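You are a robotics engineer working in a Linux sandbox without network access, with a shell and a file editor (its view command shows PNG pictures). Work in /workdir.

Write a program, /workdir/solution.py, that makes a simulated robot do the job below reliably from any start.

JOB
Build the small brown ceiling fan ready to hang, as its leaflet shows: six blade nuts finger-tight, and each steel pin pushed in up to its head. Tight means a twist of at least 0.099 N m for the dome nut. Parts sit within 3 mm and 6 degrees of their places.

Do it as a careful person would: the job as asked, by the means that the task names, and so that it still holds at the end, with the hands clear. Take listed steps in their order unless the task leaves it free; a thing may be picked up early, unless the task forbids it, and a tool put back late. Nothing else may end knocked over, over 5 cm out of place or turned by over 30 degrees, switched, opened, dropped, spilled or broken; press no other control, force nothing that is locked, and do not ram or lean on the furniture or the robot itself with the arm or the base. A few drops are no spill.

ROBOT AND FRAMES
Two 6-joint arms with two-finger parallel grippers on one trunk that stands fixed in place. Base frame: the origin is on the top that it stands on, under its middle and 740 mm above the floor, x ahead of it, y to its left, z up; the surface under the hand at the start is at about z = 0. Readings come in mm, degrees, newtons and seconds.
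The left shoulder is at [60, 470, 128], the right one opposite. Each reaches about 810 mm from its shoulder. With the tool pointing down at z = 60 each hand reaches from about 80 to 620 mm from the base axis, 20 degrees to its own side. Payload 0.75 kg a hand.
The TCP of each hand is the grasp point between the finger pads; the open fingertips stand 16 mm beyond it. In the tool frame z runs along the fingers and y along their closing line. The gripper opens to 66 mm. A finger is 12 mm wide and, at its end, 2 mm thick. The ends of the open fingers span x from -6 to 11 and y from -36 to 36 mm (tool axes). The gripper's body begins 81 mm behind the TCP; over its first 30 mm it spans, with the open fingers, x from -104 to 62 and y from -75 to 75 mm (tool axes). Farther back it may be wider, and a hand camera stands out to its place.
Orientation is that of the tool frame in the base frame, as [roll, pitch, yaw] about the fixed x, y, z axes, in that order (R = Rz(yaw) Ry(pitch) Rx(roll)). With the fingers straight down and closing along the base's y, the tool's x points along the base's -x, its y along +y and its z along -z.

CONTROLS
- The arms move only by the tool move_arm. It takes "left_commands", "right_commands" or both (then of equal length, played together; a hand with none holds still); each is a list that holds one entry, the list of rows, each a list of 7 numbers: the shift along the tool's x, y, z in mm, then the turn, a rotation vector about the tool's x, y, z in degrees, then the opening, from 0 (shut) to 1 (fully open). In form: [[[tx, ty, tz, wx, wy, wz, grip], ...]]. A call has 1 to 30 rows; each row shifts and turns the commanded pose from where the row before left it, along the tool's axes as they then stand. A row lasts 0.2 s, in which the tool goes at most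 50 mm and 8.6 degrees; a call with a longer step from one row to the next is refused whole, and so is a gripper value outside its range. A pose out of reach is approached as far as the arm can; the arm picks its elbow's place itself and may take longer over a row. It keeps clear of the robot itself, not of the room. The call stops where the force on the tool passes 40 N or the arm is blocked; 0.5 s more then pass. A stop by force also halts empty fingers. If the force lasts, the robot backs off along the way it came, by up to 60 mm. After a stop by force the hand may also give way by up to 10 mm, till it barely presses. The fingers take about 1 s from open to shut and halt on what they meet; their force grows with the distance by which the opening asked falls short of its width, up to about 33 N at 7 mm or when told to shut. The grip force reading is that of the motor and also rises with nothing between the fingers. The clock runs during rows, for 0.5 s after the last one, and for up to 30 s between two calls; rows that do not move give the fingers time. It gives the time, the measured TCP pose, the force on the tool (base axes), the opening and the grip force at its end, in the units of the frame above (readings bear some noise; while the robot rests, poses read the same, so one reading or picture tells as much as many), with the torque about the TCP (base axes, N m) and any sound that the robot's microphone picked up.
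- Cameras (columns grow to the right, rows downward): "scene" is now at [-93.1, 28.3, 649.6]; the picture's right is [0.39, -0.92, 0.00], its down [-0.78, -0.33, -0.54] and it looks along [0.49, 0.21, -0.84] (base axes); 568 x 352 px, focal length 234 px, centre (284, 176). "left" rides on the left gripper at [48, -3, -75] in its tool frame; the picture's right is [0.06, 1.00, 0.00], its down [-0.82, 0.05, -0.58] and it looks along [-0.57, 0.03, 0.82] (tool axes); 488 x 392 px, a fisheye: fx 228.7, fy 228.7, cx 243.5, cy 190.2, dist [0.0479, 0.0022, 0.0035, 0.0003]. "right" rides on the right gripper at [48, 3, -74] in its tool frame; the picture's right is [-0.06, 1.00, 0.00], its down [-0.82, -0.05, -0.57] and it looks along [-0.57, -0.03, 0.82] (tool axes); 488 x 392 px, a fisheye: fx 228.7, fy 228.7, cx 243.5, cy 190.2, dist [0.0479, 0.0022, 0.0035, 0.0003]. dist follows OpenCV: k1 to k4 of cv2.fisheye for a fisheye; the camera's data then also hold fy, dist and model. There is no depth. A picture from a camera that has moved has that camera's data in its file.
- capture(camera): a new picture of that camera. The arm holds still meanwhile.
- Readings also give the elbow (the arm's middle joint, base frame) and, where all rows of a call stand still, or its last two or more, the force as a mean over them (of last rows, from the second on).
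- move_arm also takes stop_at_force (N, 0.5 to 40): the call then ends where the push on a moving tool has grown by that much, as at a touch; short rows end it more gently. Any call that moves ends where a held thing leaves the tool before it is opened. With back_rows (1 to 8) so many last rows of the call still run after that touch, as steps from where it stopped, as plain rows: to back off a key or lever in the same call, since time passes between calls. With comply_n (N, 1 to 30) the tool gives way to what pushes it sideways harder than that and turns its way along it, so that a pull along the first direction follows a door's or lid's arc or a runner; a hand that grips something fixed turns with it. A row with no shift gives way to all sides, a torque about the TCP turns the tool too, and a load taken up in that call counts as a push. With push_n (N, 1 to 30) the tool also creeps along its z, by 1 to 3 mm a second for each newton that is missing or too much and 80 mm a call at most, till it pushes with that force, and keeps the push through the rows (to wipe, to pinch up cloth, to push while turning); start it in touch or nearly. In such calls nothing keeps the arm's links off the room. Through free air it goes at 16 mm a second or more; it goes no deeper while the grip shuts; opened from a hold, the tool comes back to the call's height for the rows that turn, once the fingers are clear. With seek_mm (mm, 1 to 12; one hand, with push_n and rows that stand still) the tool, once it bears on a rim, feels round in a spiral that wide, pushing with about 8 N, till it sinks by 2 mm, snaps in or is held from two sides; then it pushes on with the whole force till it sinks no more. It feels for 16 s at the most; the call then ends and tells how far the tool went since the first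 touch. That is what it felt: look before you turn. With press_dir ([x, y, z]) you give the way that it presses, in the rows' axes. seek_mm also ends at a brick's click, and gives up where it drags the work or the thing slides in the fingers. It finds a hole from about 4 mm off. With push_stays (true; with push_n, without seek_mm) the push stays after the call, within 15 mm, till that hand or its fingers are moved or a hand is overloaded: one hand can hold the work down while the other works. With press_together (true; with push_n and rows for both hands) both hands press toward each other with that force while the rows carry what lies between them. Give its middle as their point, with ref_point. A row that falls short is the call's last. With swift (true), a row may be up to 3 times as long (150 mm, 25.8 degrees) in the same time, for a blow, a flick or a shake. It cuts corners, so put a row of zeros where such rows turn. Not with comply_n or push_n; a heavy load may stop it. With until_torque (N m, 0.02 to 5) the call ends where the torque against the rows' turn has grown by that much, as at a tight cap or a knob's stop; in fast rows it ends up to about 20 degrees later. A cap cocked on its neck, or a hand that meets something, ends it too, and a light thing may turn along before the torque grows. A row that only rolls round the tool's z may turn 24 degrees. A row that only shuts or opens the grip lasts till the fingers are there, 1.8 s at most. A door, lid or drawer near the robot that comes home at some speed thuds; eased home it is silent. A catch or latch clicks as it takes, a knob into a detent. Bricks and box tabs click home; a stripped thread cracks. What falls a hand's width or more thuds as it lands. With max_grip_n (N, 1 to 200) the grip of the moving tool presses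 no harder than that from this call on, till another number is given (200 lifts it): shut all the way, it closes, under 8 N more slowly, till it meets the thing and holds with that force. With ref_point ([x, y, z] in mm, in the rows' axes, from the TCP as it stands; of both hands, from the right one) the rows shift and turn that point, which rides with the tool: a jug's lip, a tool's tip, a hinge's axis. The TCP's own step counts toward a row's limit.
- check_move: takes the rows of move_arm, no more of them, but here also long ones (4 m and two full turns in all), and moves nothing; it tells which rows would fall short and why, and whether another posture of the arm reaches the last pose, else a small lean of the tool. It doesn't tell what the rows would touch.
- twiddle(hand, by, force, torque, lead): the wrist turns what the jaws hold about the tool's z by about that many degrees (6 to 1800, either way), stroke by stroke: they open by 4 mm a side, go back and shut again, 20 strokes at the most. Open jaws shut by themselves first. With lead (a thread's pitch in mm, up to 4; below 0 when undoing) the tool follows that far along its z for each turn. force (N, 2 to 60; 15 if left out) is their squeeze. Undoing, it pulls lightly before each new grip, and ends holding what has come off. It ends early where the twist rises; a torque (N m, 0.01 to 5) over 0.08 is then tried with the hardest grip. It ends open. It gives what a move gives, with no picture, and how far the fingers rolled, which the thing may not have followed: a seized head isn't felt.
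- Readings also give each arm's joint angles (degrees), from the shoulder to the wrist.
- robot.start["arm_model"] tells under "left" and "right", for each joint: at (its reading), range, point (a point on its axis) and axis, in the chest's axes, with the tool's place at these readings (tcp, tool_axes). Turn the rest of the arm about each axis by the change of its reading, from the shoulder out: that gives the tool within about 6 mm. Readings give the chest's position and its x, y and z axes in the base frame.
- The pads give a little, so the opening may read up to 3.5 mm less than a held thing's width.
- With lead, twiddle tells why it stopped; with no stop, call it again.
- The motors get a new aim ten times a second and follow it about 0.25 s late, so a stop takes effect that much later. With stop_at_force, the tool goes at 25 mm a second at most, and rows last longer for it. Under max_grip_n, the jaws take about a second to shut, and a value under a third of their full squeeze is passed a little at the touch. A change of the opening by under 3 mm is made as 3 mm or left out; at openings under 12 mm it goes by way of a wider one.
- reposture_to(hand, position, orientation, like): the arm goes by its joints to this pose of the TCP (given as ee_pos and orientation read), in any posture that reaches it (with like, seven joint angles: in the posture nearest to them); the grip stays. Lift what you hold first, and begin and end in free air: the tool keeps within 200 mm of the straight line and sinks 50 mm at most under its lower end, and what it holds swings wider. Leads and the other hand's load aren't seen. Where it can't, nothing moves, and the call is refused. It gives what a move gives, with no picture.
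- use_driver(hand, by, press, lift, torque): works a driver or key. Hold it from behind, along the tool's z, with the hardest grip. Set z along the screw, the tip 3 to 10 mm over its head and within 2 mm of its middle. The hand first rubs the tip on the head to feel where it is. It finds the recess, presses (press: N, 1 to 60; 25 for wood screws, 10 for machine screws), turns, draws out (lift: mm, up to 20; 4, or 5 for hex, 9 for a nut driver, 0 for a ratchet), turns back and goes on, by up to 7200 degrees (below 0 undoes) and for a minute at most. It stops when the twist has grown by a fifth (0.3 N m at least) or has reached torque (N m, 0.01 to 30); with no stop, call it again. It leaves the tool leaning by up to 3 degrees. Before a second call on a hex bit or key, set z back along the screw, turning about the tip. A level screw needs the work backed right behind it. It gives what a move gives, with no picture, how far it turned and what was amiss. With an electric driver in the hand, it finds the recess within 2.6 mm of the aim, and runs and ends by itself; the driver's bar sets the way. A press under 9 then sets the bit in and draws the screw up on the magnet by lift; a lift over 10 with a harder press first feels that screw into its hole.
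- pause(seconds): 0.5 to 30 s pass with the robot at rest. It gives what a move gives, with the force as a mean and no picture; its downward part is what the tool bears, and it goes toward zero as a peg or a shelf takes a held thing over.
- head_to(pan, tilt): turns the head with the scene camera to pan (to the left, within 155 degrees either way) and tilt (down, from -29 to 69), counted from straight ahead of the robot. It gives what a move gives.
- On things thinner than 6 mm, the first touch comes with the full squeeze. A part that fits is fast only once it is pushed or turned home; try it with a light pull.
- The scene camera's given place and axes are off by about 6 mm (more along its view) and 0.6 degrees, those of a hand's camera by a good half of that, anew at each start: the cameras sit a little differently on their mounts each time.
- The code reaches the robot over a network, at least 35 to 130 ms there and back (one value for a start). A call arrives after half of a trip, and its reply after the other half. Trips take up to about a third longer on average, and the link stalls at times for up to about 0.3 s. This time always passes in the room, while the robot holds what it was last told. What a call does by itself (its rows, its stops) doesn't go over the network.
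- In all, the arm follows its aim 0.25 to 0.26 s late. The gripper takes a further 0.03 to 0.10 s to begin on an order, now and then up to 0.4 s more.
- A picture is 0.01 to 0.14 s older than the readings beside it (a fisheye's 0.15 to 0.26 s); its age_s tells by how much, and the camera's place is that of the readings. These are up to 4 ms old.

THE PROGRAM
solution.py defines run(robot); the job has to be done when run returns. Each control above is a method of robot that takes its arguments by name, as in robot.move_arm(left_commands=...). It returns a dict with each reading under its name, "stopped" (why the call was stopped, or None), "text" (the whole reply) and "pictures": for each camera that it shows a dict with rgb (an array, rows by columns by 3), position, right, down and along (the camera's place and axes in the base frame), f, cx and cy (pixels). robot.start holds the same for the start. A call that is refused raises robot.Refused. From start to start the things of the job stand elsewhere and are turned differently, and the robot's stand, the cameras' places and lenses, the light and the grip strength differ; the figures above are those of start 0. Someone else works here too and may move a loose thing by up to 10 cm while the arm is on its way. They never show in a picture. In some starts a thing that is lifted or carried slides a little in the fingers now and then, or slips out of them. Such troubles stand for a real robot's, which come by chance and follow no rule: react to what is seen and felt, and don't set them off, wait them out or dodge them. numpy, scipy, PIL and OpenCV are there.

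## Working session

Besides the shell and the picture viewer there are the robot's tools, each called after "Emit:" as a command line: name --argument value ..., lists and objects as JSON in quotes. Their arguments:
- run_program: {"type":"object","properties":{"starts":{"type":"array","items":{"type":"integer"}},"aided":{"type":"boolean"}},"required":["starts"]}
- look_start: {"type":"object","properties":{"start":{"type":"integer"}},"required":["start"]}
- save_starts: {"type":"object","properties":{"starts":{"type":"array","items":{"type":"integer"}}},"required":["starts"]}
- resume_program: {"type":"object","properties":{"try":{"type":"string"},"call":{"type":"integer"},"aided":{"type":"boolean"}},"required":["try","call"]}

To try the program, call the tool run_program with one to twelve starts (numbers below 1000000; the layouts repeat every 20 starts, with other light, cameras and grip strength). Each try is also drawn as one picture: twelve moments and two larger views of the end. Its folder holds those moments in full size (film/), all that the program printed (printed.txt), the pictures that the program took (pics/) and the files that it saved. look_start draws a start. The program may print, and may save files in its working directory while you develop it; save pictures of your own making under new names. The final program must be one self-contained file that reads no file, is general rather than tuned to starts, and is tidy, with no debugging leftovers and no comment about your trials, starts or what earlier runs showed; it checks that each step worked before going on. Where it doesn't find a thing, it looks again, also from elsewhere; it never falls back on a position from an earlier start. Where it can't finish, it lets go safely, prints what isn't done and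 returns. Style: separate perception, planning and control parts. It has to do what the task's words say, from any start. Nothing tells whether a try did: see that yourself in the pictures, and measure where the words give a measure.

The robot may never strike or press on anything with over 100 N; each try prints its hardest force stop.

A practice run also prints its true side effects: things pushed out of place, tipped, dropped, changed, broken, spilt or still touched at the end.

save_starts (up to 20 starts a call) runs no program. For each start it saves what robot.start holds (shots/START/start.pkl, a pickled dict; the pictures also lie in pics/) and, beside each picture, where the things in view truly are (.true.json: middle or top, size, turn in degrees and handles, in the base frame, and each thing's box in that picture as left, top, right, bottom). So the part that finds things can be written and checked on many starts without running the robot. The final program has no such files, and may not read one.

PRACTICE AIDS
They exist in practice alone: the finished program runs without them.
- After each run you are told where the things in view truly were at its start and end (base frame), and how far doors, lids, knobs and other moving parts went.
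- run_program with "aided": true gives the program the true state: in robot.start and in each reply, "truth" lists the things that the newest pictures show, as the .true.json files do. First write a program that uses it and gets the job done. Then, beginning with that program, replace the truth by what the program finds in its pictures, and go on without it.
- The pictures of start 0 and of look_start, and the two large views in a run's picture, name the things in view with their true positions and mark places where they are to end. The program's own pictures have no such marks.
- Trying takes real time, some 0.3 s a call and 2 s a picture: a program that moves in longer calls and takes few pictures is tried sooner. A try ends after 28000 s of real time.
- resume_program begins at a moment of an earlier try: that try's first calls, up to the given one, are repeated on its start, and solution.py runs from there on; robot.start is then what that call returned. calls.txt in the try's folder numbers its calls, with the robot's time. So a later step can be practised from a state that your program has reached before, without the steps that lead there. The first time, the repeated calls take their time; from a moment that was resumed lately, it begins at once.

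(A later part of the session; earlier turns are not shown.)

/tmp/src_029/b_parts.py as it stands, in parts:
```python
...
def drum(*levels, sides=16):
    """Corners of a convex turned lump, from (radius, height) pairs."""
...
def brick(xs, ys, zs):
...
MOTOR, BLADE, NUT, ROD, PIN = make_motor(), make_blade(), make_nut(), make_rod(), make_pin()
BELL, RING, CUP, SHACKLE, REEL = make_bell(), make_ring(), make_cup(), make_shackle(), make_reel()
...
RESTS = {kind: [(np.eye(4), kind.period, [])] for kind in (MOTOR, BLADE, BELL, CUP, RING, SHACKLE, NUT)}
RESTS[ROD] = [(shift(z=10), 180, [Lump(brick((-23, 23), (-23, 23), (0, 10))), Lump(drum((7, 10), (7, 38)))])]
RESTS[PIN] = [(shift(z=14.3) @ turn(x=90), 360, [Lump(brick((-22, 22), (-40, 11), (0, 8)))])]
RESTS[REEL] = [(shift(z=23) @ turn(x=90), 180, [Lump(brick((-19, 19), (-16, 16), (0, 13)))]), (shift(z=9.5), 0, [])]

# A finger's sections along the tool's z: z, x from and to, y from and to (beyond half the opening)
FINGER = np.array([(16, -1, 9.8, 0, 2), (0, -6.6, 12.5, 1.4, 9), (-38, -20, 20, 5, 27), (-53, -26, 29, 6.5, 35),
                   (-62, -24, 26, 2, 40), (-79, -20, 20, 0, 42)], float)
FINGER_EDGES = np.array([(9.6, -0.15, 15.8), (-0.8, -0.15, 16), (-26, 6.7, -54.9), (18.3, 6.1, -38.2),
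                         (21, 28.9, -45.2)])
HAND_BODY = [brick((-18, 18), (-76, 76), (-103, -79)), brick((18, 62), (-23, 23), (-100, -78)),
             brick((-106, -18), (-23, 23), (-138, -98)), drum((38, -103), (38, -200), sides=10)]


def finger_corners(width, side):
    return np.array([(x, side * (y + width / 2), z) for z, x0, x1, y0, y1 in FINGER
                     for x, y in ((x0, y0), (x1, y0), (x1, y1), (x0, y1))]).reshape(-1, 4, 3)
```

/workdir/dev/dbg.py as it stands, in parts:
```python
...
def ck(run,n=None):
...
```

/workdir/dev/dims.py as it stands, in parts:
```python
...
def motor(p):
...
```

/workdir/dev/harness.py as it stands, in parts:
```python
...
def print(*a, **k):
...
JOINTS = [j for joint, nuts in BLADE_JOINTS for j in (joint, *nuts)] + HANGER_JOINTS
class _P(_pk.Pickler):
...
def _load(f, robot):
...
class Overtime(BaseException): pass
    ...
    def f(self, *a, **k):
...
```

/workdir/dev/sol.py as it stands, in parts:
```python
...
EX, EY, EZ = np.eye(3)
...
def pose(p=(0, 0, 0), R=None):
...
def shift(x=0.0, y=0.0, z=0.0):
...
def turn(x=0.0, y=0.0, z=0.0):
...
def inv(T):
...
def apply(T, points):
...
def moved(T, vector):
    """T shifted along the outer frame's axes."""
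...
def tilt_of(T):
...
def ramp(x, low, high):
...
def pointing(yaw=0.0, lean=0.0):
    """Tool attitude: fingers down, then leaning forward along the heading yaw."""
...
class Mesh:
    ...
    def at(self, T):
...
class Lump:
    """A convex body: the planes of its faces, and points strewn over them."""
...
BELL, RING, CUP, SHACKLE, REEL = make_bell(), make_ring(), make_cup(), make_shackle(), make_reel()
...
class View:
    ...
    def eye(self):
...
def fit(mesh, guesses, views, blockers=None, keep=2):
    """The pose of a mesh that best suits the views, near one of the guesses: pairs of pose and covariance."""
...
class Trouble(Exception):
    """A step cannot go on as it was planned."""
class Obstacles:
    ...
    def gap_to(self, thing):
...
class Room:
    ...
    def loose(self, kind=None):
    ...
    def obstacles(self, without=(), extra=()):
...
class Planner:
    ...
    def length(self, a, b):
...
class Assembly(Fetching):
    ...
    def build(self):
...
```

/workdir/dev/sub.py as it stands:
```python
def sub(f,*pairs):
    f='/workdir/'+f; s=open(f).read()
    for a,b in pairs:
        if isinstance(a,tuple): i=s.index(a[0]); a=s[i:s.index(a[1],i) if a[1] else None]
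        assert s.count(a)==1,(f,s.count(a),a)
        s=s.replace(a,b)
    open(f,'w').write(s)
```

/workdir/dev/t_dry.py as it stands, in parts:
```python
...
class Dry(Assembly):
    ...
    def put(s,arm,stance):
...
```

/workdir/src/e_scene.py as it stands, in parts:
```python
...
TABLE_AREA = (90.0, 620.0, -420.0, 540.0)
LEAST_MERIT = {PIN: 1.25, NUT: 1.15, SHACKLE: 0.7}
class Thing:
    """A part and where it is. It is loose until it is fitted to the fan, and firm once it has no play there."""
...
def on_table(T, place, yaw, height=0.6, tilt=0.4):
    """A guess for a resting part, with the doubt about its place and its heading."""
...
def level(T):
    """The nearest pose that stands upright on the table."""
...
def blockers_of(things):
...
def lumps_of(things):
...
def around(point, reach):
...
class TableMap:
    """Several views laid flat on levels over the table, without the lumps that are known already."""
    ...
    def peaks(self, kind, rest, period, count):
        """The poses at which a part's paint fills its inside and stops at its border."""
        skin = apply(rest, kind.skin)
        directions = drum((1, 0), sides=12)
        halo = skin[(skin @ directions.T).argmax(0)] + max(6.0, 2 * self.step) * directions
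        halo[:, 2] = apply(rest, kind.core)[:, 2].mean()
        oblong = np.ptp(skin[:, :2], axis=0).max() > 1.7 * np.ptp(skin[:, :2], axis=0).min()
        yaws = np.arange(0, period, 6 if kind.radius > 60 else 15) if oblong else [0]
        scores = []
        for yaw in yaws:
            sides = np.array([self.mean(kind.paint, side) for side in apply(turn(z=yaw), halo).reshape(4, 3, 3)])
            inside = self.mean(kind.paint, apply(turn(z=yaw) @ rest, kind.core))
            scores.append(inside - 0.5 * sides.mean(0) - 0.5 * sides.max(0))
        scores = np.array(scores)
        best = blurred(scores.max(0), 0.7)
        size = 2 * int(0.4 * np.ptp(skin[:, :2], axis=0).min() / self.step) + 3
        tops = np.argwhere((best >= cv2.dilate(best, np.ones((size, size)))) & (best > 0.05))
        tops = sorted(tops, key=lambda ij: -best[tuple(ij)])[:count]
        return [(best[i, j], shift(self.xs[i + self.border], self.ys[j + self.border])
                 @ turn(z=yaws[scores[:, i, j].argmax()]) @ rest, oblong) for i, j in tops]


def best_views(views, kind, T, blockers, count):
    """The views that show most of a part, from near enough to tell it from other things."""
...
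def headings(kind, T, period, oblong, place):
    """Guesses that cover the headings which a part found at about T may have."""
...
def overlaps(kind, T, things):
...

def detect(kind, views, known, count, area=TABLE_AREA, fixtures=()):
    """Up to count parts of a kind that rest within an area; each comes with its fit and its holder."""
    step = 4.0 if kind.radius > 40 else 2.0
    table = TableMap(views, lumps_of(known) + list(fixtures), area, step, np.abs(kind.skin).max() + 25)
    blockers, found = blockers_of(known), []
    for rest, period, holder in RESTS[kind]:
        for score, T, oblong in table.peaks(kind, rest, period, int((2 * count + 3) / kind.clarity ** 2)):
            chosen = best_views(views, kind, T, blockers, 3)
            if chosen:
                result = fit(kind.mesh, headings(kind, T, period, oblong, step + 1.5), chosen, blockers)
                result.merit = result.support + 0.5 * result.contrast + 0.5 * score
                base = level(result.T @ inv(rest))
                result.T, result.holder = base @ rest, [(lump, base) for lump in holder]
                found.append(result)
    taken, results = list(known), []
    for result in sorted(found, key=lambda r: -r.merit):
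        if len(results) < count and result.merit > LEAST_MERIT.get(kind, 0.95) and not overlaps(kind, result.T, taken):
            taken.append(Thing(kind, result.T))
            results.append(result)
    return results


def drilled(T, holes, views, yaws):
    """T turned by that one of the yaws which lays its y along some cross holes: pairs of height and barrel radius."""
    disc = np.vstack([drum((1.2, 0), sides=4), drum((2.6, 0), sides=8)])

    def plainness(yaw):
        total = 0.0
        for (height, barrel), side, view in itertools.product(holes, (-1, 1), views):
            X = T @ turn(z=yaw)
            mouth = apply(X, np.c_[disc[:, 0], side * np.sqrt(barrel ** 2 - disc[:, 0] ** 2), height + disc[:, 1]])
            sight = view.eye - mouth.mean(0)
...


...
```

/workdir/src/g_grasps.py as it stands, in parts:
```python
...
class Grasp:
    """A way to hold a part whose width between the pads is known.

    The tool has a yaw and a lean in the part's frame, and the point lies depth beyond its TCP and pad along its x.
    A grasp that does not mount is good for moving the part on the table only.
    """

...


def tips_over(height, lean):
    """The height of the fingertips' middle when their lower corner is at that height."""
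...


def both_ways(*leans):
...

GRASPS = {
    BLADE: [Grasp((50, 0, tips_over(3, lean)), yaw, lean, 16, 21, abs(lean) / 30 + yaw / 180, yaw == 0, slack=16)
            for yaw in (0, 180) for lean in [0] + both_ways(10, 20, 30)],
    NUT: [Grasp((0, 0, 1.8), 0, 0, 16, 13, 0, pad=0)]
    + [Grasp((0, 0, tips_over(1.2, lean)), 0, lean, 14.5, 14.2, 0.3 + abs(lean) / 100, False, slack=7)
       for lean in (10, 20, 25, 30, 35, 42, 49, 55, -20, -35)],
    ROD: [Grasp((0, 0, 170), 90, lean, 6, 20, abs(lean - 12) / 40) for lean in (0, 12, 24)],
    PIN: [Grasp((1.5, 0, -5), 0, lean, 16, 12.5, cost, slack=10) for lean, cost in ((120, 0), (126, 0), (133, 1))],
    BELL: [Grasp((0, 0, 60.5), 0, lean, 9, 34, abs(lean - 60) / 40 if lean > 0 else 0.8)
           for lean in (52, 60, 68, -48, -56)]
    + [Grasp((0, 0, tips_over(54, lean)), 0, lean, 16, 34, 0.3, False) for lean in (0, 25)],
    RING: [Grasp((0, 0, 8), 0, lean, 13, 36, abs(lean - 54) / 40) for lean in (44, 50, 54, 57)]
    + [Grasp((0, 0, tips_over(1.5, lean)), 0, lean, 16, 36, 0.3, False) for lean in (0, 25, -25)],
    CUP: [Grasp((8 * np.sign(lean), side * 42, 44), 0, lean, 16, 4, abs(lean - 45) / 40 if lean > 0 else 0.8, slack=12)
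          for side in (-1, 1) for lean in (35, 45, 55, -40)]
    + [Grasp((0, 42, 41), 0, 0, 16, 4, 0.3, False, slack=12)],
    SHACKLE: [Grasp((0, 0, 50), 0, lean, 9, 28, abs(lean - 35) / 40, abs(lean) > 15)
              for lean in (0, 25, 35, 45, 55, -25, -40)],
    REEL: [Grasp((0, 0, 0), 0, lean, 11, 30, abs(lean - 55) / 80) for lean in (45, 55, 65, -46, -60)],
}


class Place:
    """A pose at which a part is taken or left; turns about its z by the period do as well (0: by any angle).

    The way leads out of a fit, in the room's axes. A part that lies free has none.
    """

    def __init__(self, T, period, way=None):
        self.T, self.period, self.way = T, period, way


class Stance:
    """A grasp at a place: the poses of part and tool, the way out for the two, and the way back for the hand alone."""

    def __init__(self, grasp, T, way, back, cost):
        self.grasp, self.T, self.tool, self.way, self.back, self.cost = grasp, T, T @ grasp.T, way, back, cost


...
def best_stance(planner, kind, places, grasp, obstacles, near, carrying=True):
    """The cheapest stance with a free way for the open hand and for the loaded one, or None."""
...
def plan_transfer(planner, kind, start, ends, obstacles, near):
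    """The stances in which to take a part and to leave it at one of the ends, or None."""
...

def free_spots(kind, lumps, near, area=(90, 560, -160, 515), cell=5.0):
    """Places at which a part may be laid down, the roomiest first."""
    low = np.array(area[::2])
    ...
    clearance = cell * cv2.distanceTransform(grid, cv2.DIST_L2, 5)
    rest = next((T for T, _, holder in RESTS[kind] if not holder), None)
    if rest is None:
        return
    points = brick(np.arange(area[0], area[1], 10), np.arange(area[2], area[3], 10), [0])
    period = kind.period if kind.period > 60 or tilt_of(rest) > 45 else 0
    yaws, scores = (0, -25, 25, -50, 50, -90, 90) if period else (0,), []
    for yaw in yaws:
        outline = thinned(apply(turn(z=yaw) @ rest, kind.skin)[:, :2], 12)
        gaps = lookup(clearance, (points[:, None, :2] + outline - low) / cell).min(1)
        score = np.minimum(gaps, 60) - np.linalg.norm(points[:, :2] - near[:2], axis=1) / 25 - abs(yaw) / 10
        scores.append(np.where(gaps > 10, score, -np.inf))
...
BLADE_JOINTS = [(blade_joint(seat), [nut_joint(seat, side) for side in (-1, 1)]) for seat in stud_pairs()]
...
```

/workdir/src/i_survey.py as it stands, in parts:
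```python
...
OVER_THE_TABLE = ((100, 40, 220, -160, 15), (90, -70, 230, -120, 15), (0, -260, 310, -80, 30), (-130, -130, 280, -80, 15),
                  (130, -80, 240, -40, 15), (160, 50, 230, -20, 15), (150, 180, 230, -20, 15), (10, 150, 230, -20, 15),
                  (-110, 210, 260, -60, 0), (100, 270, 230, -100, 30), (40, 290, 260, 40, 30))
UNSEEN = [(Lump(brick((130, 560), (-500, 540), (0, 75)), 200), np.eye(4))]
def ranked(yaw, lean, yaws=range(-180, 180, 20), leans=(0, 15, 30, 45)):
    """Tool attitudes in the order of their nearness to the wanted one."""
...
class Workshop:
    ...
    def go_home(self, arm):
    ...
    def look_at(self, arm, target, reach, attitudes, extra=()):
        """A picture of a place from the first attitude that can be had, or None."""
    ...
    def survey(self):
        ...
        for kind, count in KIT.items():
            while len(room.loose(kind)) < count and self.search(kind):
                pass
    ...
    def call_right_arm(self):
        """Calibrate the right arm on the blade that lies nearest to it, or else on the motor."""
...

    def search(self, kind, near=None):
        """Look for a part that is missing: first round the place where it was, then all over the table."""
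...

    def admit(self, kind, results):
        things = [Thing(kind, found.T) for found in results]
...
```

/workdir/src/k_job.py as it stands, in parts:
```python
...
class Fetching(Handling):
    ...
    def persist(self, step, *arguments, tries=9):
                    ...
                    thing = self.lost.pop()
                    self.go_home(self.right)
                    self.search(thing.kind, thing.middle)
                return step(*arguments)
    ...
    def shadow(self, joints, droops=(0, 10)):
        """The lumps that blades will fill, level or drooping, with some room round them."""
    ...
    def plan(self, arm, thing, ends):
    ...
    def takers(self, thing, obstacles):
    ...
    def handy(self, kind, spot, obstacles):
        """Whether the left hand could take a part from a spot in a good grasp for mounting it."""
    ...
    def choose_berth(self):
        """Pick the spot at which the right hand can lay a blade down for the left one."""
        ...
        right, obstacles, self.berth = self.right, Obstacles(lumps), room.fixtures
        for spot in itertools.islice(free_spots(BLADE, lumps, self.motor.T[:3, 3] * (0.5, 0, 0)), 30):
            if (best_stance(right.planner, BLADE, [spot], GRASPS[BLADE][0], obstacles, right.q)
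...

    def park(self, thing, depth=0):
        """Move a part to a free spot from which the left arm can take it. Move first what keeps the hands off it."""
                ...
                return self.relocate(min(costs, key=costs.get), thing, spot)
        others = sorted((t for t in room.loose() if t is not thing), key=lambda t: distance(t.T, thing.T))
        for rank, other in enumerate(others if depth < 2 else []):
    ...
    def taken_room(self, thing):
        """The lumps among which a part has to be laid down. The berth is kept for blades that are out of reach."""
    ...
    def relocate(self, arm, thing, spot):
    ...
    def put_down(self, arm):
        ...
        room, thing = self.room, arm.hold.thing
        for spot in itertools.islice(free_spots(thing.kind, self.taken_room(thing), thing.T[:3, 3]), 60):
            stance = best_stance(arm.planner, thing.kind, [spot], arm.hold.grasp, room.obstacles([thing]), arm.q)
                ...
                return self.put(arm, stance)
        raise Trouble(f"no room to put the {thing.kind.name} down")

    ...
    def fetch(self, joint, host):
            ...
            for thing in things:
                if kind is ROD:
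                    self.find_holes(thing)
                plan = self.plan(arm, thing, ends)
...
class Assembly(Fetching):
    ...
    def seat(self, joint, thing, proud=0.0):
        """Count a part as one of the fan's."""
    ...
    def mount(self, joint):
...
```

```bash
cd /workdir && export OPENBLAS_NUM_THREADS=1 && python dev/t_sh.py 029_start2{0,3,5,6,7,8,9} 028_start{3,7} 2>&1 | tail -20; ls runs | tr '\n' ' '; grep -n -v "^detect" runs/029_start25/log.txt | grep -n -A22 "take left shackle" | cut -c1-220 | head -70
```

```text
029_start20 true [388.02 402.58] (386,403)m1.08 s0.74 c0.29 n557 (161,437)m0.64 s0.40 c0.25 n160 (163,460)m0.62 s0.36 c0.16 n188 6.4s
029_start23 true [385.29 416.27] (387,417)m0.80 s0.47 c0.21 n621 (161,457)m0.64 s0.35 c0.12 n247 (148,529)m0.47 s0.38 c-0.00 n156 5.4s
029_start25 true [376.71 404.74] (373,404)m1.09 s0.70 c0.24 n744 (163,462)m0.40 s0.24 c0.01 n228 (408,507)m0.39 s0.30 c0.01 n559 5.5s
029_start26 true [408.7  428.47] (410,429)m0.98 s0.68 c0.20 n752 (165,432)m0.85 s0.43 c0.29 n136 (170,457)m0.74 s0.35 c0.26 n227 4.4s
029_start27 true [363.69 397.75] (371,395)m0.92 s0.58 c0.25 n669 (123,376)m0.51 s0.38 c0.13 n317 (180,452)m0.50 s0.20 c0.08 n274 6.5s
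029_start28 true [365.31 405.1 ] (364,404)m0.98 s0.56 c0.33 n772 (574,125)m0.52 s0.20 c0.02 n621 (146,533)m0.49 s0.40 c0.02 n169 4.5s
029_start29 true [452.61 288.98] (453,287)m1.12 s0.64 c0.36 n859 (147,534)m0.47 s0.36 c0.05 n168 (147,513)m0.45 s0.34 c0.05 n118 5.4s
Traceback (most recent call last):
  File "/workdir/dev/t_sh.py", line 6, in <module>
    n=min(int(p.split('_')[-1][:-4]) for p in glob.glob(f'runs/{run}/ck_*.pkl'))
ValueError: min() iterable argument is empty
002_start1 003_start0 004_start0 005_start0 006_start0 006_start1 007_start0 007_start2 007_start3 008_start2 009_start2 010_start0 011_start0 012_start0 013_start0 014_start0 015_start0 016_start0 017_start0 018_start0 019_start1 019_start2 019_start3 019_start4 019_start5 019_start6 019_start7 019_start8 020_start2 021_start3 021_start7 021_start8 022_start3 023_start0 023_start1 023_start10 023_start11 023_start12 023_start2 023_start4 023_start5 023_start6 023_start9 024_start0 024_start1 024_start2 024_start3 024_start4 024_start5 024_start6 024_start7 024_start8 024_start9 025_start10 025_start11 025_start12 025_start13 025_start14 025_start15 025_start16 025_start17 025_start18 025_start19 025_start4 026_start0 026_start1 026_start2 026_start3 026_start8 026_start9 027_start0 027_start3 028_start0 028_start3 028_start5 028_start7 029_start20 029_start21 029_start23 029_start25 029_start26 029_start27 029_start28 029_start29 252:264:> take left shackle(373,404,30) lean24/h-18  @273
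253-265:   #276 see_loose s0.72 n263 c0.45  moved(tool axes) [ 0.42  0.3   0.47  0.2  -0.1   0.34]
254-266:   settle 1 calls -> 0.41
255-267:   #282 move_arm: stopped in row 10 (left hand): the held thing left the tool; the commanded pose is now the measured one
256-268:trouble: the left arm was stopped: stopped in row 10 (left hand): the held thing left the tool; the commanded pose is now the measured one
257-269:> withdraw left  @282
258-270:> search shackle [372.38 403.79  76.15]  @285
259-272:> mount shackle#14  @291
260:273:> take left shackle(419,452,30) lean34/h-43  @291
261-274:   #293 see_loose s0.39 n283 c0.14  moved(tool axes) [ 4.27 -6.09 -3.16 -0.17  0.17  0.22]
262-275:trouble: the shackle is not where it was
263-276:> withdraw left  @293
264-277:> search shackle [419.26 452.99  30.5 ]  @295
265-279:> mount shackle#14  @299
266:280:> take left shackle(408,451,30) lean34/h34  @299
267-281:   #301 see_loose s0.36 n345 c0.14  moved(tool axes) [-2.89 -5.34  1.33 -6.33  0.26 -9.6 ]
268-282:trouble: the shackle is not where it was
269-283:Traceback (most recent call last):
270-284:  File "solution.py", line 2174, in persist
271-285:    return step(*arguments)
272-286:  File "solution.py", line 2778, in f
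273-287:    r = f0(self, *a, **k)
274-288:  File "solution.py", line 2443, in mount
275-289:    self.bring(joint)
276-290:    ~~~~~~~~~~^^^^^^^
277-291:  File "solution.py", line 2379, in bring
278-292:    seat = self.fetch(joint, host)
279-293:  File "solution.py", line 2308, in fetch
280-294:    self.take(arm, thing, plan[0])
281-295:    ~~~~~~~~~^^^^^^^^^^^^^^^^^^^^^
282-296:  File "solution.py", line 2778, in f
283-297:    r = f0(self, *a, **k)
284-298:  File "solution.py", line 1984, in take
285-299:    self.see_loose(thing, arm.look())
286-300:    ~~~~~~~~~~~~~~^^^^^^^^^^^^^^^^^^^
287-301:  File "solution.py", line 1933, in see_loose
288-302:    raise Missing(thing)
```

```bash
cd /workdir && cat > /tmp/e2.py <<'EOF'
exec(open('dev/sub.py').read())
sub('src/b_parts.py',
(("RESTS[ROD] =","# A finger's sections"),'''RESTS[ROD] = [(shift(z=10), 180, [Lump(brick((-23, 23), (-23, 23), (0, 10))), Lump(drum((7, 10), (7, 38)))])]
RESTS[PIN] = [(shift(z=14.3) @ turn(x=90), 360, [Lump(brick((-22, 22), (-40, 11), (0, 8)))])]
RESTS[REEL] = [(shift(z=23) @ turn(x=90), 180, [Lump(brick((-19, 19), (-16, 16), (0, 13)))])]

# The further ways in which a part may lie after a fall
FALLS = {kind: [(shift(z=z) @ turn(*angles), period, []) for z, angles, period in ways] for kind, ways in {
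    ROD: [(0, (0, 0), 180), (14.9, (91.5, 0), 360)], PIN: [(6.22, (95.35, 0), 360)],
    REEL: [(9.5, (0, 0), 0), (15, (90, 0), 180)], SHACKLE: [(14, (90, 0), 360), (14, (0, 90), 360)],
    NUT: [(6.5, (90, 0), 360)], RING: [(18, (90, 0), 180)], CUP: [(13.9, (55, 0), 360)]}.items()}


def bare_rests(kind):
    """The poses in which a part rests without a holder, the best for taking it up first."""
    return [T for T, _, holder in RESTS[kind] + FALLS.get(kind, []) if not holder]


'''))
sub('src/e_scene.py',
(("def detect(","def drilled("),'''def rated(result, kind, fill):
    """Give a fit its merit. A part that shows poorly has to show at some length."""
    result.merit = result.support + (result.contrast + fill) / 2 - (1 - kind.clarity) * ramp(result.count, 400, 100)
    return result


def detect(kind, views, known, count, area=TABLE_AREA, fixtures=(), fallen=False, lenience=0.0):
    """Up to count parts of a kind that rest within an area; each comes with its fit and its holder.

    A part that has fallen may lie on its side, or askew on another thing.
    """
    step = 4.0 if kind.radius > 40 else 2.0
    table = TableMap(views, lumps_of(known) + list(fixtures), area, step, np.abs(kind.skin).max() + 25)
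    blockers, found = blockers_of(known), []
    for rest, period, holder in RESTS[kind] + FALLS.get(kind, []) * fallen:
        for fill, T, oblong in table.peaks(kind, rest, period, int((2 * count + 3) / kind.clarity ** 2)):
            chosen = best_views(views, kind, T, blockers, 3)
            if chosen:
                result = fit(kind.mesh, headings(kind, T, period, oblong, step + 1.5), chosen, blockers)
                base = level(result.T @ inv(rest))
                result.T, result.holder = base @ rest, [(lump, base) for lump in holder]
                found.append((rated(result, kind, fill), fill, chosen))
    for result, fill, chosen in sorted(found, key=lambda f: -f[0].merit)[:3 * fallen]:
        askew = fit(kind.mesh, [on_table(moved(result.T, 2 * EZ), 4, 6, 4, 8)], chosen, blockers, keep=3)
        if askew.score > result.score + 0.1 and apply(askew.T, kind.skin)[:, 2].min() > -2:
            askew.holder = []
            found.append((rated(askew, kind, fill - 0.1), fill, chosen))
    taken, results, least = list(known), [], LEAST_MERIT.get(kind, 0.95) - lenience
    for result, _, _ in sorted(found, key=lambda f: -f[0].merit):
        if len(results) < count and result.merit > least and not overlaps(kind, result.T, taken):
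            taken.append(Thing(kind, result.T))
            results.append(result)
    return results


'''))
sub('src/i_survey.py',
(("    def search(","    def admit("),'''    def glance(self, spot, reach, lean, unseen):
        """A picture of a spot, from a new side each time, by the arm on whose side it lies. It comes in a list."""
        arm = self.right if spot[1] < -170 else self.left
        if arm is self.right:
            self.call_right_arm()
        else:
            self.go_home(self.right)
        self.glances, arm.grip = self.glances + 1, arm.grip if arm.hold else 1.0
        view = self.look_at(arm, spot, reach, ranked(137.5 * self.glances, lean), unseen)
        return [view] if view else []

    def search(self, kind, near=None):
        """Look for a part that is missing: first round the place where it was, then all over the table."""
        room, views, unseen = self.room, [], UNSEEN
        spots = [self.motor.T[:3, 3] + (x, y, 0) for x, y, *_ in OVER_THE_TABLE + ((0, -430),)]
        if near is not None:
            spots = [near * (1, 1, 0)] * 2 + sorted(spots, key=lambda spot: np.linalg.norm(spot - near))
            unseen = unseen + [(Lump(drum((120, 0), (120, 2 * kind.radius + 15)), 100), pose(spots[0]))]
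        for spot in spots:
            fresh = self.glance(spot, 270, 15, unseen)
            views += fresh
            if fresh and len(views) > 1:
                area = around(spot, 120 + kind.radius)
                for guess in detect(kind, views[-3:], room.things, 1, area, room.fixtures + room.boards, True, 0.15):
                    found = self.confirm(kind, guess.T, fresh)
                    if found:
                        return self.admit(kind, found)
        return []

    def confirm(self, kind, T, views):
        """Make sure of a part, and of the way it lies, from close by."""
        room, middle = self.room, apply(T, kind.middle)
        unseen = [(Lump(drum((kind.radius, 0), (kind.radius, middle[2] + kind.radius)), 100), shift(*middle[:2]))]
        for _ in range(3):
            views = views + self.glance(middle, 130 + 1.5 * kind.radius, 20, unseen)
        return detect(kind, views, room.things, 1, around(middle, 15 + 1.3 * kind.radius), room.fixtures, True)

'''))
sub('src/g_grasps.py',
("""       for lean in (10, 20, 25, 30, 35, 42, 49, 55, -20, -35)],
    ROD: [Grasp((0, 0, 170), 90, lean, 6, 20, abs(lean - 12) / 40) for lean in (0, 12, 24)],
    PIN: [Grasp((1.5, 0, -5), 0, lean, 16, 12.5, cost, slack=10) for lean, cost in ((120, 0), (126, 0), (133, 1))],
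""","""       for lean in (10, 20, 25, 30, 35, 42, 49, 55, -20, -35, -45, 90)],
    ROD: [Grasp((0, 0, 170), 90, lean, 6, 20, abs(lean - 12) / 40) for lean in (0, 12, 24)]
    + [Grasp((0, 0, 85), 90, lean, 12, 20, 0.5, False) for lean in (60, 50, -45, 90)],
    PIN: [Grasp((1.5, 0, -5), 0, lean, 16, 12.5, cost, slack=10) for lean, cost in ((120, 0), (126, 0), (133, 1))]
    + [Grasp((0, 0, -5), 0, lean, 13.5, 12.5, 0.3, False, slack=10) for lean in (95, 75, 115)],
"""),
("""for lean in (0, 25, -25)],
    CUP""","""for lean in (0, 25, -25)]
    + [Grasp((0, 0, 6), 0, 90, 9, 36, 0.5, False)],
    CUP"""),
("""              for lean in (0, 25, 35, 45, 55, -25, -40)],
    REEL: [Grasp((0, 0, 0), 0, lean, 11, 30, abs(lean - 55) / 80) for lean in (45, 55, 65, -46, -60)],
""","""              for lean in (0, 25, 35, 45, 55, -25, -40)]
    + [Grasp((0, 0, 24), yaw, lean, 9, 28, 0.7, False) for yaw in (0, 90) for lean in (45, 55, -42, 90)],
    REEL: [Grasp((0, 0, 0), 0, lean, 11, 30, abs(lean - 55) / 80) for lean in (45, 55, 65, -46, -60)]
    + [Grasp((0, 0, 0), 0, lean, 11, 30, 0.5, False) for lean in (0, 90)],
"""),
("""def free_spots(kind, lumps, near, area=(90, 560, -160, 515), cell=5.0):
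    \"\"\"Places at which a part may be laid down, the roomiest first.\"\"\"""",
"""def free_spots(kind, rest, lumps, near, area=(90, 560, -160, 515), cell=5.0):
    \"\"\"Places at which a part may be laid down in a resting pose, the roomiest first.\"\"\""""),
(("    rest = next((T for T, _, holder in RESTS","    for yaw in yaws:"),
"""    points = brick(np.arange(area[0], area[1], 10), np.arange(area[2], area[3], 10), [0])
    lying, scores = tilt_of(rest) > 45, []
    period = kind.period if kind.period > 60 or lying else 0
    yaws = range(-135, 181, 45) if lying else (0, -25, 25, -50, 50, -90, 90) if period else (0,)
"""),
("/ 25 - abs(yaw) / 10","/ 25 - abs(yaw) / (40 if lying else 10)"),
)
sub('src/k_job.py',
("free_spots(BLADE, lumps,","free_spots(BLADE, np.eye(4), lumps,"),
("""                    self.go_home(self.right)
                    self.search""","""                    self.search"""),
(("    def park(","        others = sorted((t for t"),'''    def move_to(self, thing, arms, spots):
        """Take a part to the first of the spots to which one of the arms can. Tells whether there was one."""
        for spot in spots:
            plans = {arm: self.plan(arm, thing, [spot]) for arm in arms}
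            costs = {arm: sum(s.cost for s in plan) + 2 * (arm is self.right) for arm, plan in plans.items() if plan}
            if costs:
                self.relocate(min(costs, key=costs.get), thing, spot)
                return True
        return False

    def park(self, thing, depth=0):
        """Move a part to a free spot from which the left arm can take it, and stand it up if it has fallen.

        A fallen part may have to be turned round as it lies first, or what keeps the hands off it moved away.
        """
        room, kind, arms = self.room, thing.kind, self.takers(thing, self.room.obstacles([thing]))
        lumps = self.taken_room(thing) + lumps_of([thing] if kind is not BLADE else [])
        later = room.obstacles([thing], self.shadow(self.open_joints, [0]) if kind is not BLADE else ())
        best, *fallen = bare_rests(kind)

        def spots(rest):
            return itertools.islice(free_spots(kind, rest, lumps, thing.T[:3, 3]), 40 if arms else 0)

        if self.move_to(thing, arms, (spot for spot in spots(best) if self.handy(kind, spot, later))):
            return
        if fallen and tilt_of(thing.T) > 30:
            ends = list(itertools.islice((spot for spot in spots(best) if self.handy(kind, spot, later)), 3))
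            rest = min(fallen, key=lambda T: np.abs(np.abs(T[2, :3]) - np.abs(thing.T[2, :3])).sum())
            turned_round = (spot for spot in spots(rest)
                            if ends and plan_transfer(self.left.planner, kind, spot, ends, later, self.left.q))
            if self.move_to(thing, arms, turned_round):
                return
'''),
(("        for spot in itertools.islice(free_spots(thing.kind, self.taken_room","        raise Trouble(f\"no room to put"),
"""        lumps, obstacles = self.taken_room(thing), room.obstacles([thing])
        for rest in bare_rests(thing.kind):
            for spot in itertools.islice(free_spots(thing.kind, rest, lumps, thing.T[:3, 3]), 60):
                stance = best_stance(arm.planner, thing.kind, [spot], arm.hold.grasp, obstacles, arm.q)
                if stance:
                    return self.put(arm, stance)
"""),
("                if kind is ROD:\n","                if kind is ROD and tilt_of(thing.T) < 10:\n"),
)
EOF
python /tmp/e2.py && cat > dev/t_fall.py <<'EOF'
__name__='x'
exec(open('/workdir/dev/t_dry.py').read())
# usage: t_fall.py run kindindex... : dry planning for fallen parts
run=sys.argv[1]; rng=np.random.default_rng(int(os.environ.get('SEED',0)))
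for ji in map(int,sys.argv[2:]):
    joint=JOINTS[ji]; kind=joint.kind
    for rest,_,_ in FALLS[kind]:
        for yaw in np.arange(0,360,60 if tilt_of(rest)>30 else 360)+rng.uniform(0,60):
            n=min(int(p.split('_')[-1][:-4]) for p in glob.glob(f'runs/{run}/ck_*.pkl'))
            job=ck(run,n); job.__class__=Dry; job.out=[]; job.open_joints=[] if ji>8 else [j for j,_ in BLADE_JOINTS[1:]]; job.choose_berth()
            for j in JOINTS[:ji]:
                t=job.room.loose(j.kind)[0]; job.seat(j,t)
            things=job.room.loose(kind)
            for t in things[1:]: job.room.things.remove(t)
            t=things[0]; m=t.middle.copy()
            for _ in range(200):
                T=turn(z=yaw)@rest; T=moved(T,(m+rng.normal(size=3)*(25+_/2)-apply(T,kind.middle))*(1,1,0)); t.T=T
                if job.room.obstacles([t]).gap_to(t)>1 and t.middle[0]<530 and t.middle[1]<520: break
            t0=time.process_time(); p=t.middle.copy(); g=job.room.obstacles([t]).gap_to(t)
            try: job.mount(joint); res='OK'
            except Trouble as e: res='FAIL '+str(e)
            print(kind.name,'tilt%d yaw%d at(%d,%d) gap%d'%(tilt_of(rest),yaw,*p[:2],g),res,'%.0fs'%(time.process_time()-t0),' '.join(o for o in job.out if not o.startswith(('see','pinch'))).replace('\n','')[:200],flush=True)
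EOF
export OPENBLAS_NUM_THREADS=1; (timeout 500 python dev/t_fall.py 029_start21 1 10 12 13 > /tmp/f1.txt 2>&1 &) ; timeout 500 python dev/t_fall.py 029_start23 14 9 16 > /tmp/f2.txt 2>&1; sleep 5; cat /tmp/f1.txt /tmp/f2.txt
```

```text
nut tilt89 yaw38 at(463,141) gap42 FAIL no way to move the nut aside 0s 
nut tilt89 yaw98 at(452,134) gap34 FAIL no way to move the nut aside 0s 
nut tilt89 yaw158 at(490,107) gap33 OK 9s l:nut(490,107)l4/h68 c2.3 ->put(157,-70) l:nut(157,-70)l35/h-3 c2.0 ->put(140,-10) l:nut(140,-10)l0/h130 c0.2 ;
nut tilt89 yaw218 at(450,126) gap35 FAIL no way to move the nut aside 1s 
nut tilt89 yaw278 at(460,93) gap48 OK 9s l:nut(460,93)l4/h-171 c3.6 ->put(157,-70) l:nut(157,-70)l35/h-3 c2.0 ->put(140,-10) l:nut(140,-10)l0/h130 c0.2 ;
nut tilt89 yaw338 at(452,117) gap38 FAIL no way to move the nut aside 1s 
pin tilt95 yaw25 at(517,452) gap3 OK 0s l:pin(517,452)l30/h-64 c0.6 ->l38/h-80 q[-30   8 107 -39  67  73]   
pin tilt95 yaw85 at(495,365) gap3 FAIL no way to move the pin aside 0s 
pin tilt95 yaw145 at(481,311) gap14 FAIL no way to move the pin aside 0s 
pin tilt95 yaw205 at(495,506) gap54 OK 0s l:pin(495,506)l24/h115 c0.7 ->l33/h-82 q[-32   9 102 -32  70  67]   
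pin tilt95 yaw265 at(512,435) gap1 FAIL no way to move the pin aside 0s 
pin tilt95 yaw325 at(498,488) gap40 OK 1s l:pin(498,488)l30/h-124 c0.8 ->l38/h-80 q[-30   8 107 -39  67  73]   
trim ring tilt89 yaw25 at(302,278) gap41 FAIL no way to move the trim ring aside 0s 
trim ring tilt89 yaw85 at(337,283) gap35 FAIL no way to move the trim ring aside 0s 
trim ring tilt89 yaw145 at(371,313) gap24 FAIL no way to move the trim ring aside 0s 
trim ring tilt89 yaw205 at(330,289) gap37 OK 2s l:cup (260,434)l35/h104 c0.4 ->put(200,300) l:trim(330,289)l32/h115 c1.9 ->l56/h-76 q[-34  -8 127 -69  38  93]   
trim ring tilt89 yaw265 at(339,275) gap31 FAIL no way to move the trim ring aside 0s 
shackle tilt89 yaw38 at(373,425) gap11 OK 3s l:shac(373,425)l0/h-51 c1.4 ->put(270,419) l:shac(270,419)l44/h-90 c1.5 ->put(200,340) l:shac(200,340)l34/h180 c1.3 ->l34/h0 q[-64   1  75  32  87 -62]   
shackle tilt89 yaw98 at(371,417) gap17 OK 4s l:shac(371,417)l0/h8 c1.0 ->put(260,389) l:shac(260,389)l47/h89 c2.0 ->put(220,290) l:shac(220,290)l24/h-24 c2.1 ->l24/h179 q[-60   5  69  22  94 122]   
shackle tilt89 yaw158 at(381,385) gap16 FAIL no way to move the shackle aside 0s 
shackle tilt89 yaw218 at(373,408) gap17 OK 1s l:shac(373,408)l34/h128 c2.5 ->put(310,340) l:shac(310,340)l34/h180 c1.3 ->l34/h0 q[-64   1  75  32  87 -62]   
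shackle tilt89 yaw278 at(370,425) gap12 OK 3s l:shac(370,425)l0/h-171 c2.5 ->put(260,399) l:shac(260,399)l47/h89 c1.8 ->put(280,300) l:shac(280,300)l34/h180 c1.0 ->l34/h0 q[-64   1  75  32  87 -62]   
shackle tilt89 yaw338 at(389,398) gap7 FAIL no way to move the shackle aside 0s 
shackle tilt89 yaw41 at(383,430) gap4 FAIL no way to move the shackle aside 0s 
shackle tilt89 yaw101 at(396,400) gap6 OK 0s l:shac(396,400)l34/h101 c1.4 ->l54/h0 q[-72  -4  91  54  77 -78]   
shackle tilt89 yaw161 at(368,404) gap19 FAIL no way to move the shackle aside 0s 
shackle tilt89 yaw221 at(405,443) gap5 OK 1s l:shac(405,443)l44/h-138 c2.2 ->l45/h0 q[-68  -2  84  42  81 -70]   
shackle tilt89 yaw281 at(392,400) gap9 FAIL no way to move the shackle aside 0s 
shackle tilt89 yaw341 at(359,384) gap25 OK 3s l:shac(359,384)l0/h-18 c1.0 ->put(250,410) l:shac(250,410)l44/h89 c2.0 ->l45/h0 q[-68  -2  84  42  81 -70]   
rod tilt0 yaw6 at(352,468) gap3 OK 0s l:rod(352,468)l11/h89 c0.2 ->l11/h-90 q[-46   8  69  -7  95  42]   
rod tilt91 yaw36 at(410,519) gap2 FAIL no way to move the rod aside 0s 
rod tilt91 yaw96 at(317,440) gap1 OK 3s l:cup (299,395)l34/h90 c0.6 ->put(200,10) l:rod(317,440)l1/h6 c1.2 ->put(280,350) l:rod(280,350)l11/h-90 c0.4 ->l11/h-90 q[-46   8  69  -7  95  42]   
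rod tilt91 yaw156 at(356,516) gap1 FAIL no way to move the rod aside 0s 
rod tilt91 yaw216 at(344,414) gap1 FAIL no way to move the rod aside 0s 
rod tilt91 yaw276 at(416,446) gap2 FAIL no way to move the rod aside 0s 
rod tilt91 yaw336 at(280,517) gap26 OK 1s l:rod(280,517)l1/h-113 c1.8 ->put(200,370) l:rod(200,370)l11/h-90 c0.6 ->l11/h-90 q[-46   8  69  -7  95  42]   
reel tilt0 yaw24 at(423,295) gap7 FAIL no way to move the reel aside 1s 
reel tilt89 yaw7 at(425,295) gap10 FAIL no way to move the reel aside 0s 
reel tilt89 yaw67 at(394,353) gap7 FAIL no way to move the reel aside 0s 
reel tilt89 yaw127 at(386,377) gap18 FAIL no way to move the reel aside 0s 
reel tilt89 yaw187 at(442,268) gap37 FAIL no way to move the reel aside 0s 
reel tilt89 yaw247 at(401,288) gap12 FAIL no way to move the reel aside 0s 
reel tilt89 yaw307 at(461,303) gap2 FAIL no way to move the reel aside 0s 
```

```bash
cd /workdir && cat > /tmp/e3.py <<'EOF'
exec(open('dev/sub.py').read())
sub('src/g_grasps.py',
(("    The tool has a yaw and a lean in the part's frame","def tips_over"),'''    The tool has a yaw and a lean in the part's frame, and a spin about its own z. The point lies depth beyond its TCP
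    and pad along its x. A grasp that does not mount is good for moving the part on the table only.
    """

    def __init__(self, point, yaw, lean, depth, width, cost, mounts=True, pad=4.0, slack=12.0, spin=0.0):
        self.point, self.T = point, pose(point, pointing(yaw, lean)) @ turn(z=spin) @ shift(-pad, 0, -depth)
        self.width, self.opening, self.cost, self.mounts = width, width + slack, cost, mounts


'''),
(("GRASPS = {","class Place"),'''GRASPS = {
    BLADE: [Grasp((50, 0, tips_over(3, lean)), yaw, lean, 16, 21, abs(lean) / 30 + yaw / 180, yaw == 0, slack=16)
            for yaw in (0, 180) for lean in [0] + both_ways(10, 20, 30)],
    NUT: [Grasp((0, 0, 1.8), 0, 0, 16, 13, 0, pad=0)]
    + [Grasp((0, 0, tips_over(1.2, lean)), 0, lean, 14.5, 14.2, 0.3 + abs(lean) / 100, False, slack=7)
       for lean in (10, 20, 25, 30, 35, 42, 49, 55, -20, -35, -45)],
    ROD: [Grasp((0, 0, 170), 90, lean, 6, 20, abs(lean - 12) / 40) for lean in (0, 12, 24)],
    PIN: [Grasp((1.5, 0, -5), 0, lean, 16, 12.5, cost, slack=10) for lean, cost in ((120, 0), (126, 0), (133, 1))],
    BELL: [Grasp((0, 0, 60.5), 0, lean, 9, 34, abs(lean - 60) / 40 if lean > 0 else 0.8)
           for lean in (52, 60, 68, -48, -56)]
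    + [Grasp((0, 0, tips_over(54, lean)), 0, lean, 16, 34, 0.3, False) for lean in (0, 25)],
    RING: [Grasp((0, 0, 8), 0, lean, 13, 36, abs(lean - 54) / 40) for lean in (44, 50, 54, 57)]
    + [Grasp((0, 0, tips_over(1.5, lean)), 0, lean, 16, 36, 0.3, False) for lean in (0, 25, -25)],
    CUP: [Grasp((8 * np.sign(lean), side * 42, 44), 0, lean, 16, 4, abs(lean - 45) / 40 if lean > 0 else 0.8)
          for side in (-1, 1) for lean in (35, 45, 55, -40)]
    + [Grasp((0, 42, 41), 0, 0, 16, 4, 0.3, False)],
    SHACKLE: [Grasp((0, 0, 50), 0, lean, 9, 28, abs(lean - 35) / 40, abs(lean) > 15)
              for lean in (0, 25, 35, 45, 55, -25, -40)],
    REEL: [Grasp((0, 0, 0), 0, lean, 11, 30, abs(lean - 55) / 80) for lean in (45, 55, 65, -46, -60)],
}


def rescue_grasps(height, yaws, depth, width, leans=(), slack=12.0, spin=0.0):
    """Grasps for a part that lies on its side: from above, leaning either way."""
    return [Grasp((0, 0, height), yaw, lean, depth, width, 1 + abs(abs(lean) - 90) / 60, False, slack=slack, spin=spin)
            for yaw in yaws for lean in both_ways(65, 90, 115) + list(leans)]


GRASPS[NUT] += rescue_grasps(5, [0], 14, 14.2, both_ways(77, 103), 7)
GRASPS[NUT] += [Grasp((0, 0, 7.5), 0, 90, 13.5, 15, 1.5, False, slack=7, spin=spin) for spin in (90, -90)]
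GRASPS[ROD] += [grasp for z in (65, 90, 115) for grasp in rescue_grasps(z, [90], 11, 20, (50, -45), 10)]
GRASPS[PIN] += rescue_grasps(-5, [0], 14, 12.5, slack=9)
GRASPS[RING] += rescue_grasps(6, [0], 10, 36)
GRASPS[SHACKLE] += rescue_grasps(22, [0, 90], 10, 28, (45, 55, -42), 10)
GRASPS[REEL] += rescue_grasps(0, [0], 11, 30, (0, 25, -25))


'''),
("both_ways(65, 90, 115) + list(leans)]","both_ways(65, 90, 115) + list(leans)]"),
(", leans=(), slack=12.0, spin=0.0):",", leans=(), slack=12.0):"),
("False, slack=slack, spin=spin)\n            for yaw in yaws","False, slack=slack)\n            for yaw in yaws"),
)
EOF
python /tmp/e3.py && cat > dev/t_fall.py <<'EOF'
__name__='x'
exec(open('/workdir/dev/t_dry.py').read())
import io
# usage: t_fall.py run kindindex... : dry planning for fallen parts
run=sys.argv[1]; rng=np.random.default_rng(int(os.environ.get('SEED',0))); which=list(map(int,sys.argv[2:]))
n=min(int(p.split('_')[-1][:-4]) for p in glob.glob(f'runs/{run}/ck_*.pkl'))
class Fall(Dry):
    def take(s,arm,thing,stance):
        if s.cur in which and s.armed and arm is s.left and thing.kind is JOINTS[s.cur].kind:
            s.armed=False; out=s.out; s.out=[]; _P(open('/tmp/fall_%s.pkl'%run,'wb')).dump(s); s.out=out; trials(s.cur,s.room.things.index(thing))
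        Dry.take(s,arm,thing,stance)
    def mount(s,joint):
        s.cur=JOINTS.index(joint); s.armed=True
        if joint not in s.seated: Dry.mount(s,joint)
        if s.cur>=max(which): sys.exit()
    screw_on=mount
def trials(ji,ti):
    joint=JOINTS[ji]; kind=joint.kind
    for rest,_,_ in FALLS[kind]:
        for yaw in np.arange(0,360,72 if tilt_of(rest)>30 else 360)+rng.uniform(0,72):
            job=_load('/tmp/fall_%s.pkl'%run,None); job.__class__=Dry; t=job.room.things[ti]
            job.room.things=[o for o in job.room.things if o is t or o.fitted or o.kind is not kind]
            m=t.middle.copy()
            for _ in range(300):
                T=turn(z=yaw)@rest; T=moved(T,(m+rng.normal(size=3)*(20+_/3)-apply(T,kind.middle))*(1,1,0)); t.T=T
                if job.room.obstacles([t]).gap_to(t)>2 and t.middle[0]<530 and t.middle[1]<520: break
            t0=time.process_time(); p=t.middle.copy(); g=job.room.obstacles([t]).gap_to(t)
            _P(open('/tmp/last.pkl','wb')).dump(job)
            try: job.mount(joint); res='OK'
            except Trouble as e: res='FAIL'; os.rename('/tmp/last.pkl','/tmp/fail_%s_%d_%d.pkl'%(run,ji,yaw))
            print(ji,kind.name,'tilt%d yaw%d at(%d,%d) gap%d'%(tilt_of(rest),yaw,*p[:2],g),res,'%.0fs'%(time.process_time()-t0),' '.join(o for o in job.out if not o.startswith(('see','pinch','->l'))).replace('\n','')[:150],flush=True)
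job=ck(run,n); job.__class__=Fall; job.out=[]; job.cur=-1; job.armed=False; job.open_joints=[j for j,_ in BLADE_JOINTS]; job.build()
EOF
sed -i "s#'/tmp/last.pkl'#'/tmp/last%s.pkl'%run#g" dev/t_fall.py
export OPENBLAS_NUM_THREADS=1; (timeout 550 python dev/t_fall.py 029_start21 1 4 10 13 14 17 > /tmp/f1.txt 2>&1 &) ; timeout 550 python dev/t_fall.py 029_start23 2 9 12 15 16 > /tmp/f2.txt 2>&1; sleep 25; cat /tmp/f1.txt /tmp/f2.txt; cat dev/why.py
```

```text
1 nut tilt89 yaw45 at(460,279) gap20 FAIL 47s 
1 nut tilt89 yaw117 at(452,274) gap29 OK 43s l:nut(452,274)l0/h-152 c1.2 ->put(142,260) l:nut(142,260)l35/h176 c2.4 ->put(150,-100) l:nut(150,-100)l0/h174 c1.6 ;
1 nut tilt89 yaw189 at(482,252) gap36 OK 5s l:nut(482,252)l35/h96 c2.1 ->put(470,190) l:nut(470,190)l0/h-135 c0.3 ;
1 nut tilt89 yaw261 at(450,267) gap35 OK 46s l:nut(450,267)l4/h-98 c1.7 ->put(142,260) l:nut(142,260)l35/h176 c2.3 ->put(150,-100) l:nut(150,-100)l0/h174 c1.6 ;
1 nut tilt89 yaw333 at(458,241) gap58 OK 43s l:nut(458,241)l0/h-116 c1.2 ->put(142,250) l:nut(142,250)l40/h-180 c2.3 ->put(150,-100) l:nut(150,-100)l0/h180 c1.6 ;
4 nut tilt89 yaw62 at(460,133) gap41 FAIL 42s 
4 nut tilt89 yaw134 at(463,152) gap44 FAIL 42s 
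2 nut tilt89 yaw45 at(472,79) gap55 FAIL 45s 
2 nut tilt89 yaw117 at(464,74) gap51 FAIL 47s 
2 nut tilt89 yaw189 at(494,52) gap35 FAIL 48s 
2 nut tilt89 yaw261 at(462,67) gap53 FAIL 51s 
2 nut tilt89 yaw333 at(471,41) gap57 OK 3s r:nut(471,41)l35/h-119 c1.8 ->put(480,110) l:nut(480,110)l0/h-160 c0.7 ;
9 rod tilt0 yaw62 at(422,519) gap8 OK 0s l:rod(422,519)l11/h-90 c0.3
9 rod tilt91 yaw28 at(310,505) gap11 OK 3s l:rod(310,505)l26/h118 c2.1 ->put(200,370) l:rod(200,370)l11/h-90 c0.5
9 rod tilt91 yaw100 at(374,274) gap16 FAIL 1s 
9 rod tilt91 yaw172 at(264,443) gap4 OK 3s l:cup (299,395)l45/h75 c0.5 ->put(280,-50) l:rod(264,443)l41/h82 c2.8 ->put(310,300) l:rod(310,300)l11/h-90 c0.2
9 rod tilt91 yaw244 at(461,514) gap12 OK 2s l:rod(461,514)l26/h154 c2.1 ->put(290,-10) l:rod(290,-10)l11/h-90 c0.4
9 rod tilt91 yaw316 at(346,509) gap6 OK 16s l:rod(346,509)l23/h-133 c3.1 ->put(235,-30) l:rod(235,-30)l26/h-180 c1.9 ->put(260,-100) l:rod(260,-100)l24/h-90 c1.1
Traceback (most recent call last):
  File "/workdir/dev/t_fall.py", line 32, in <module>
    job=ck(run,n); job.__class__=Fall; job.out=[]; job.cur=-1; job.armed=False; job.open_joints=[j for j,_ in BLADE_JOINTS]; job.build()
                                                                                                                             ~~~~~~~~~^^
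  File "/workdir/dev/sol.py", line 2717, in build
    self.persist(self.mount, joint)
    ~~~~~~~~~~~~^^^^^^^^^^^^^^^^^^^
  File "<string>", line 30, in persist
  File "/workdir/dev/t_fall.py", line 14, in mount
    if joint not in s.seated: Dry.mount(s,joint)
                              ~~~~~~~~~^^^^^^^^^
  File "<string>", line 20, in mount
  File "/workdir/dev/sol.py", line 2417, in fetch
    self.take(arm, thing, plan[0])
    ~~~~~~~~~^^^^^^^^^^^^^^^^^^^^^
  File "/workdir/dev/t_fall.py", line 10, in take
    s.armed=False; out=s.out; s.out=[]; _P(open('/tmp/fall_%s.pkl'%run,'wb')).dump(s); s.out=out; trials(s.cur,s.room.things.index(thing))
                                        ~~~~~~~~~~~~~~~~~~~~~~~~~~~~~~~~~~~~~~~~~~^^^
AttributeError: Can't get local object 'Dry.mount.<locals>.<lambda>'
def culprit(planner,room,tool,width,without,load=None):
    q=planner.posture(tool)
    if q is None: return 'unreach'
    out=[]
    items=[('fix',[p]) for p in room.fixtures]+[('board',[p]) for p in room.boards]+[('holder',[p]) for p in room.holders]+[(t.kind.name,lumps_of([t])) for t in room.others(*without)]
    for n,l in items:
        g=planner.gap(q,Obstacles(l),width,load,table=False)
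        if g<0: out.append('%s %.1f'%(n,g))
    return ','.join(out) or 'ok'
def why(planner,room,t,place,grasps=None):
    for g in grasps or GRASPS[t.kind]:
        pts,m=hand_skin(g.opening); load=apply(inv(g.T),t.kind.skin); res=[]
        for a in np.arange(0,360,place.period or 45):
            T=place.T@turn(z=a); tool=T@g.T
            if tool[2,2]>0 or place.way is None and abs(angle_between(tool[:3,1],EZ)-90)>8: continue
            way=APPROACH*EZ if place.way is None else place.way
            low=(apply(tool,pts)[:,2]-m).min()
            res.append('h%.0f: '%heading(tool[:3,2])+('table %.1f'%low if low<-1.5 else '|'.join([culprit(planner,room,tool,g.opening,[t]),culprit(planner,room,tool@shift(z=-APPROACH),g.opening,[t]),culprit(planner,room,moved(tool,0.1*way),g.width,[t],load if place.way is None else None),culprit(planner,room,moved(tool,way),g.width,[t],load)])))
        print(t.kind.name,g.point,'lean %.0f'%angle_between(g.T[:3,2],-EZ),res)
def topview(room,extra=(),pts=(),out='/workdir/view/a.png',s=1.2):
    im=np.full((int(640*s),int(1000*s),3),255,np.uint8)
    def px(p): p=np.array(p,float); return np.rint(np.stack([(560-p[...,1])*s,(620-p[...,0])*s],-1)).astype(np.int32)
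    for L,col in ((room.fixtures+room.boards+room.holders,(150,150,150)),(extra,(255,180,180)),(lumps_of(room.things),(30,60,150))):
        for l,T in L: cv2.polylines(im,[cv2.convexHull(px(apply(T,l.corners)))],True,col,1)
    for p,col in pts: cv2.circle(im,tuple(map(int,px(p))),4,col,-1)
    cv2.imwrite(out,im)
```

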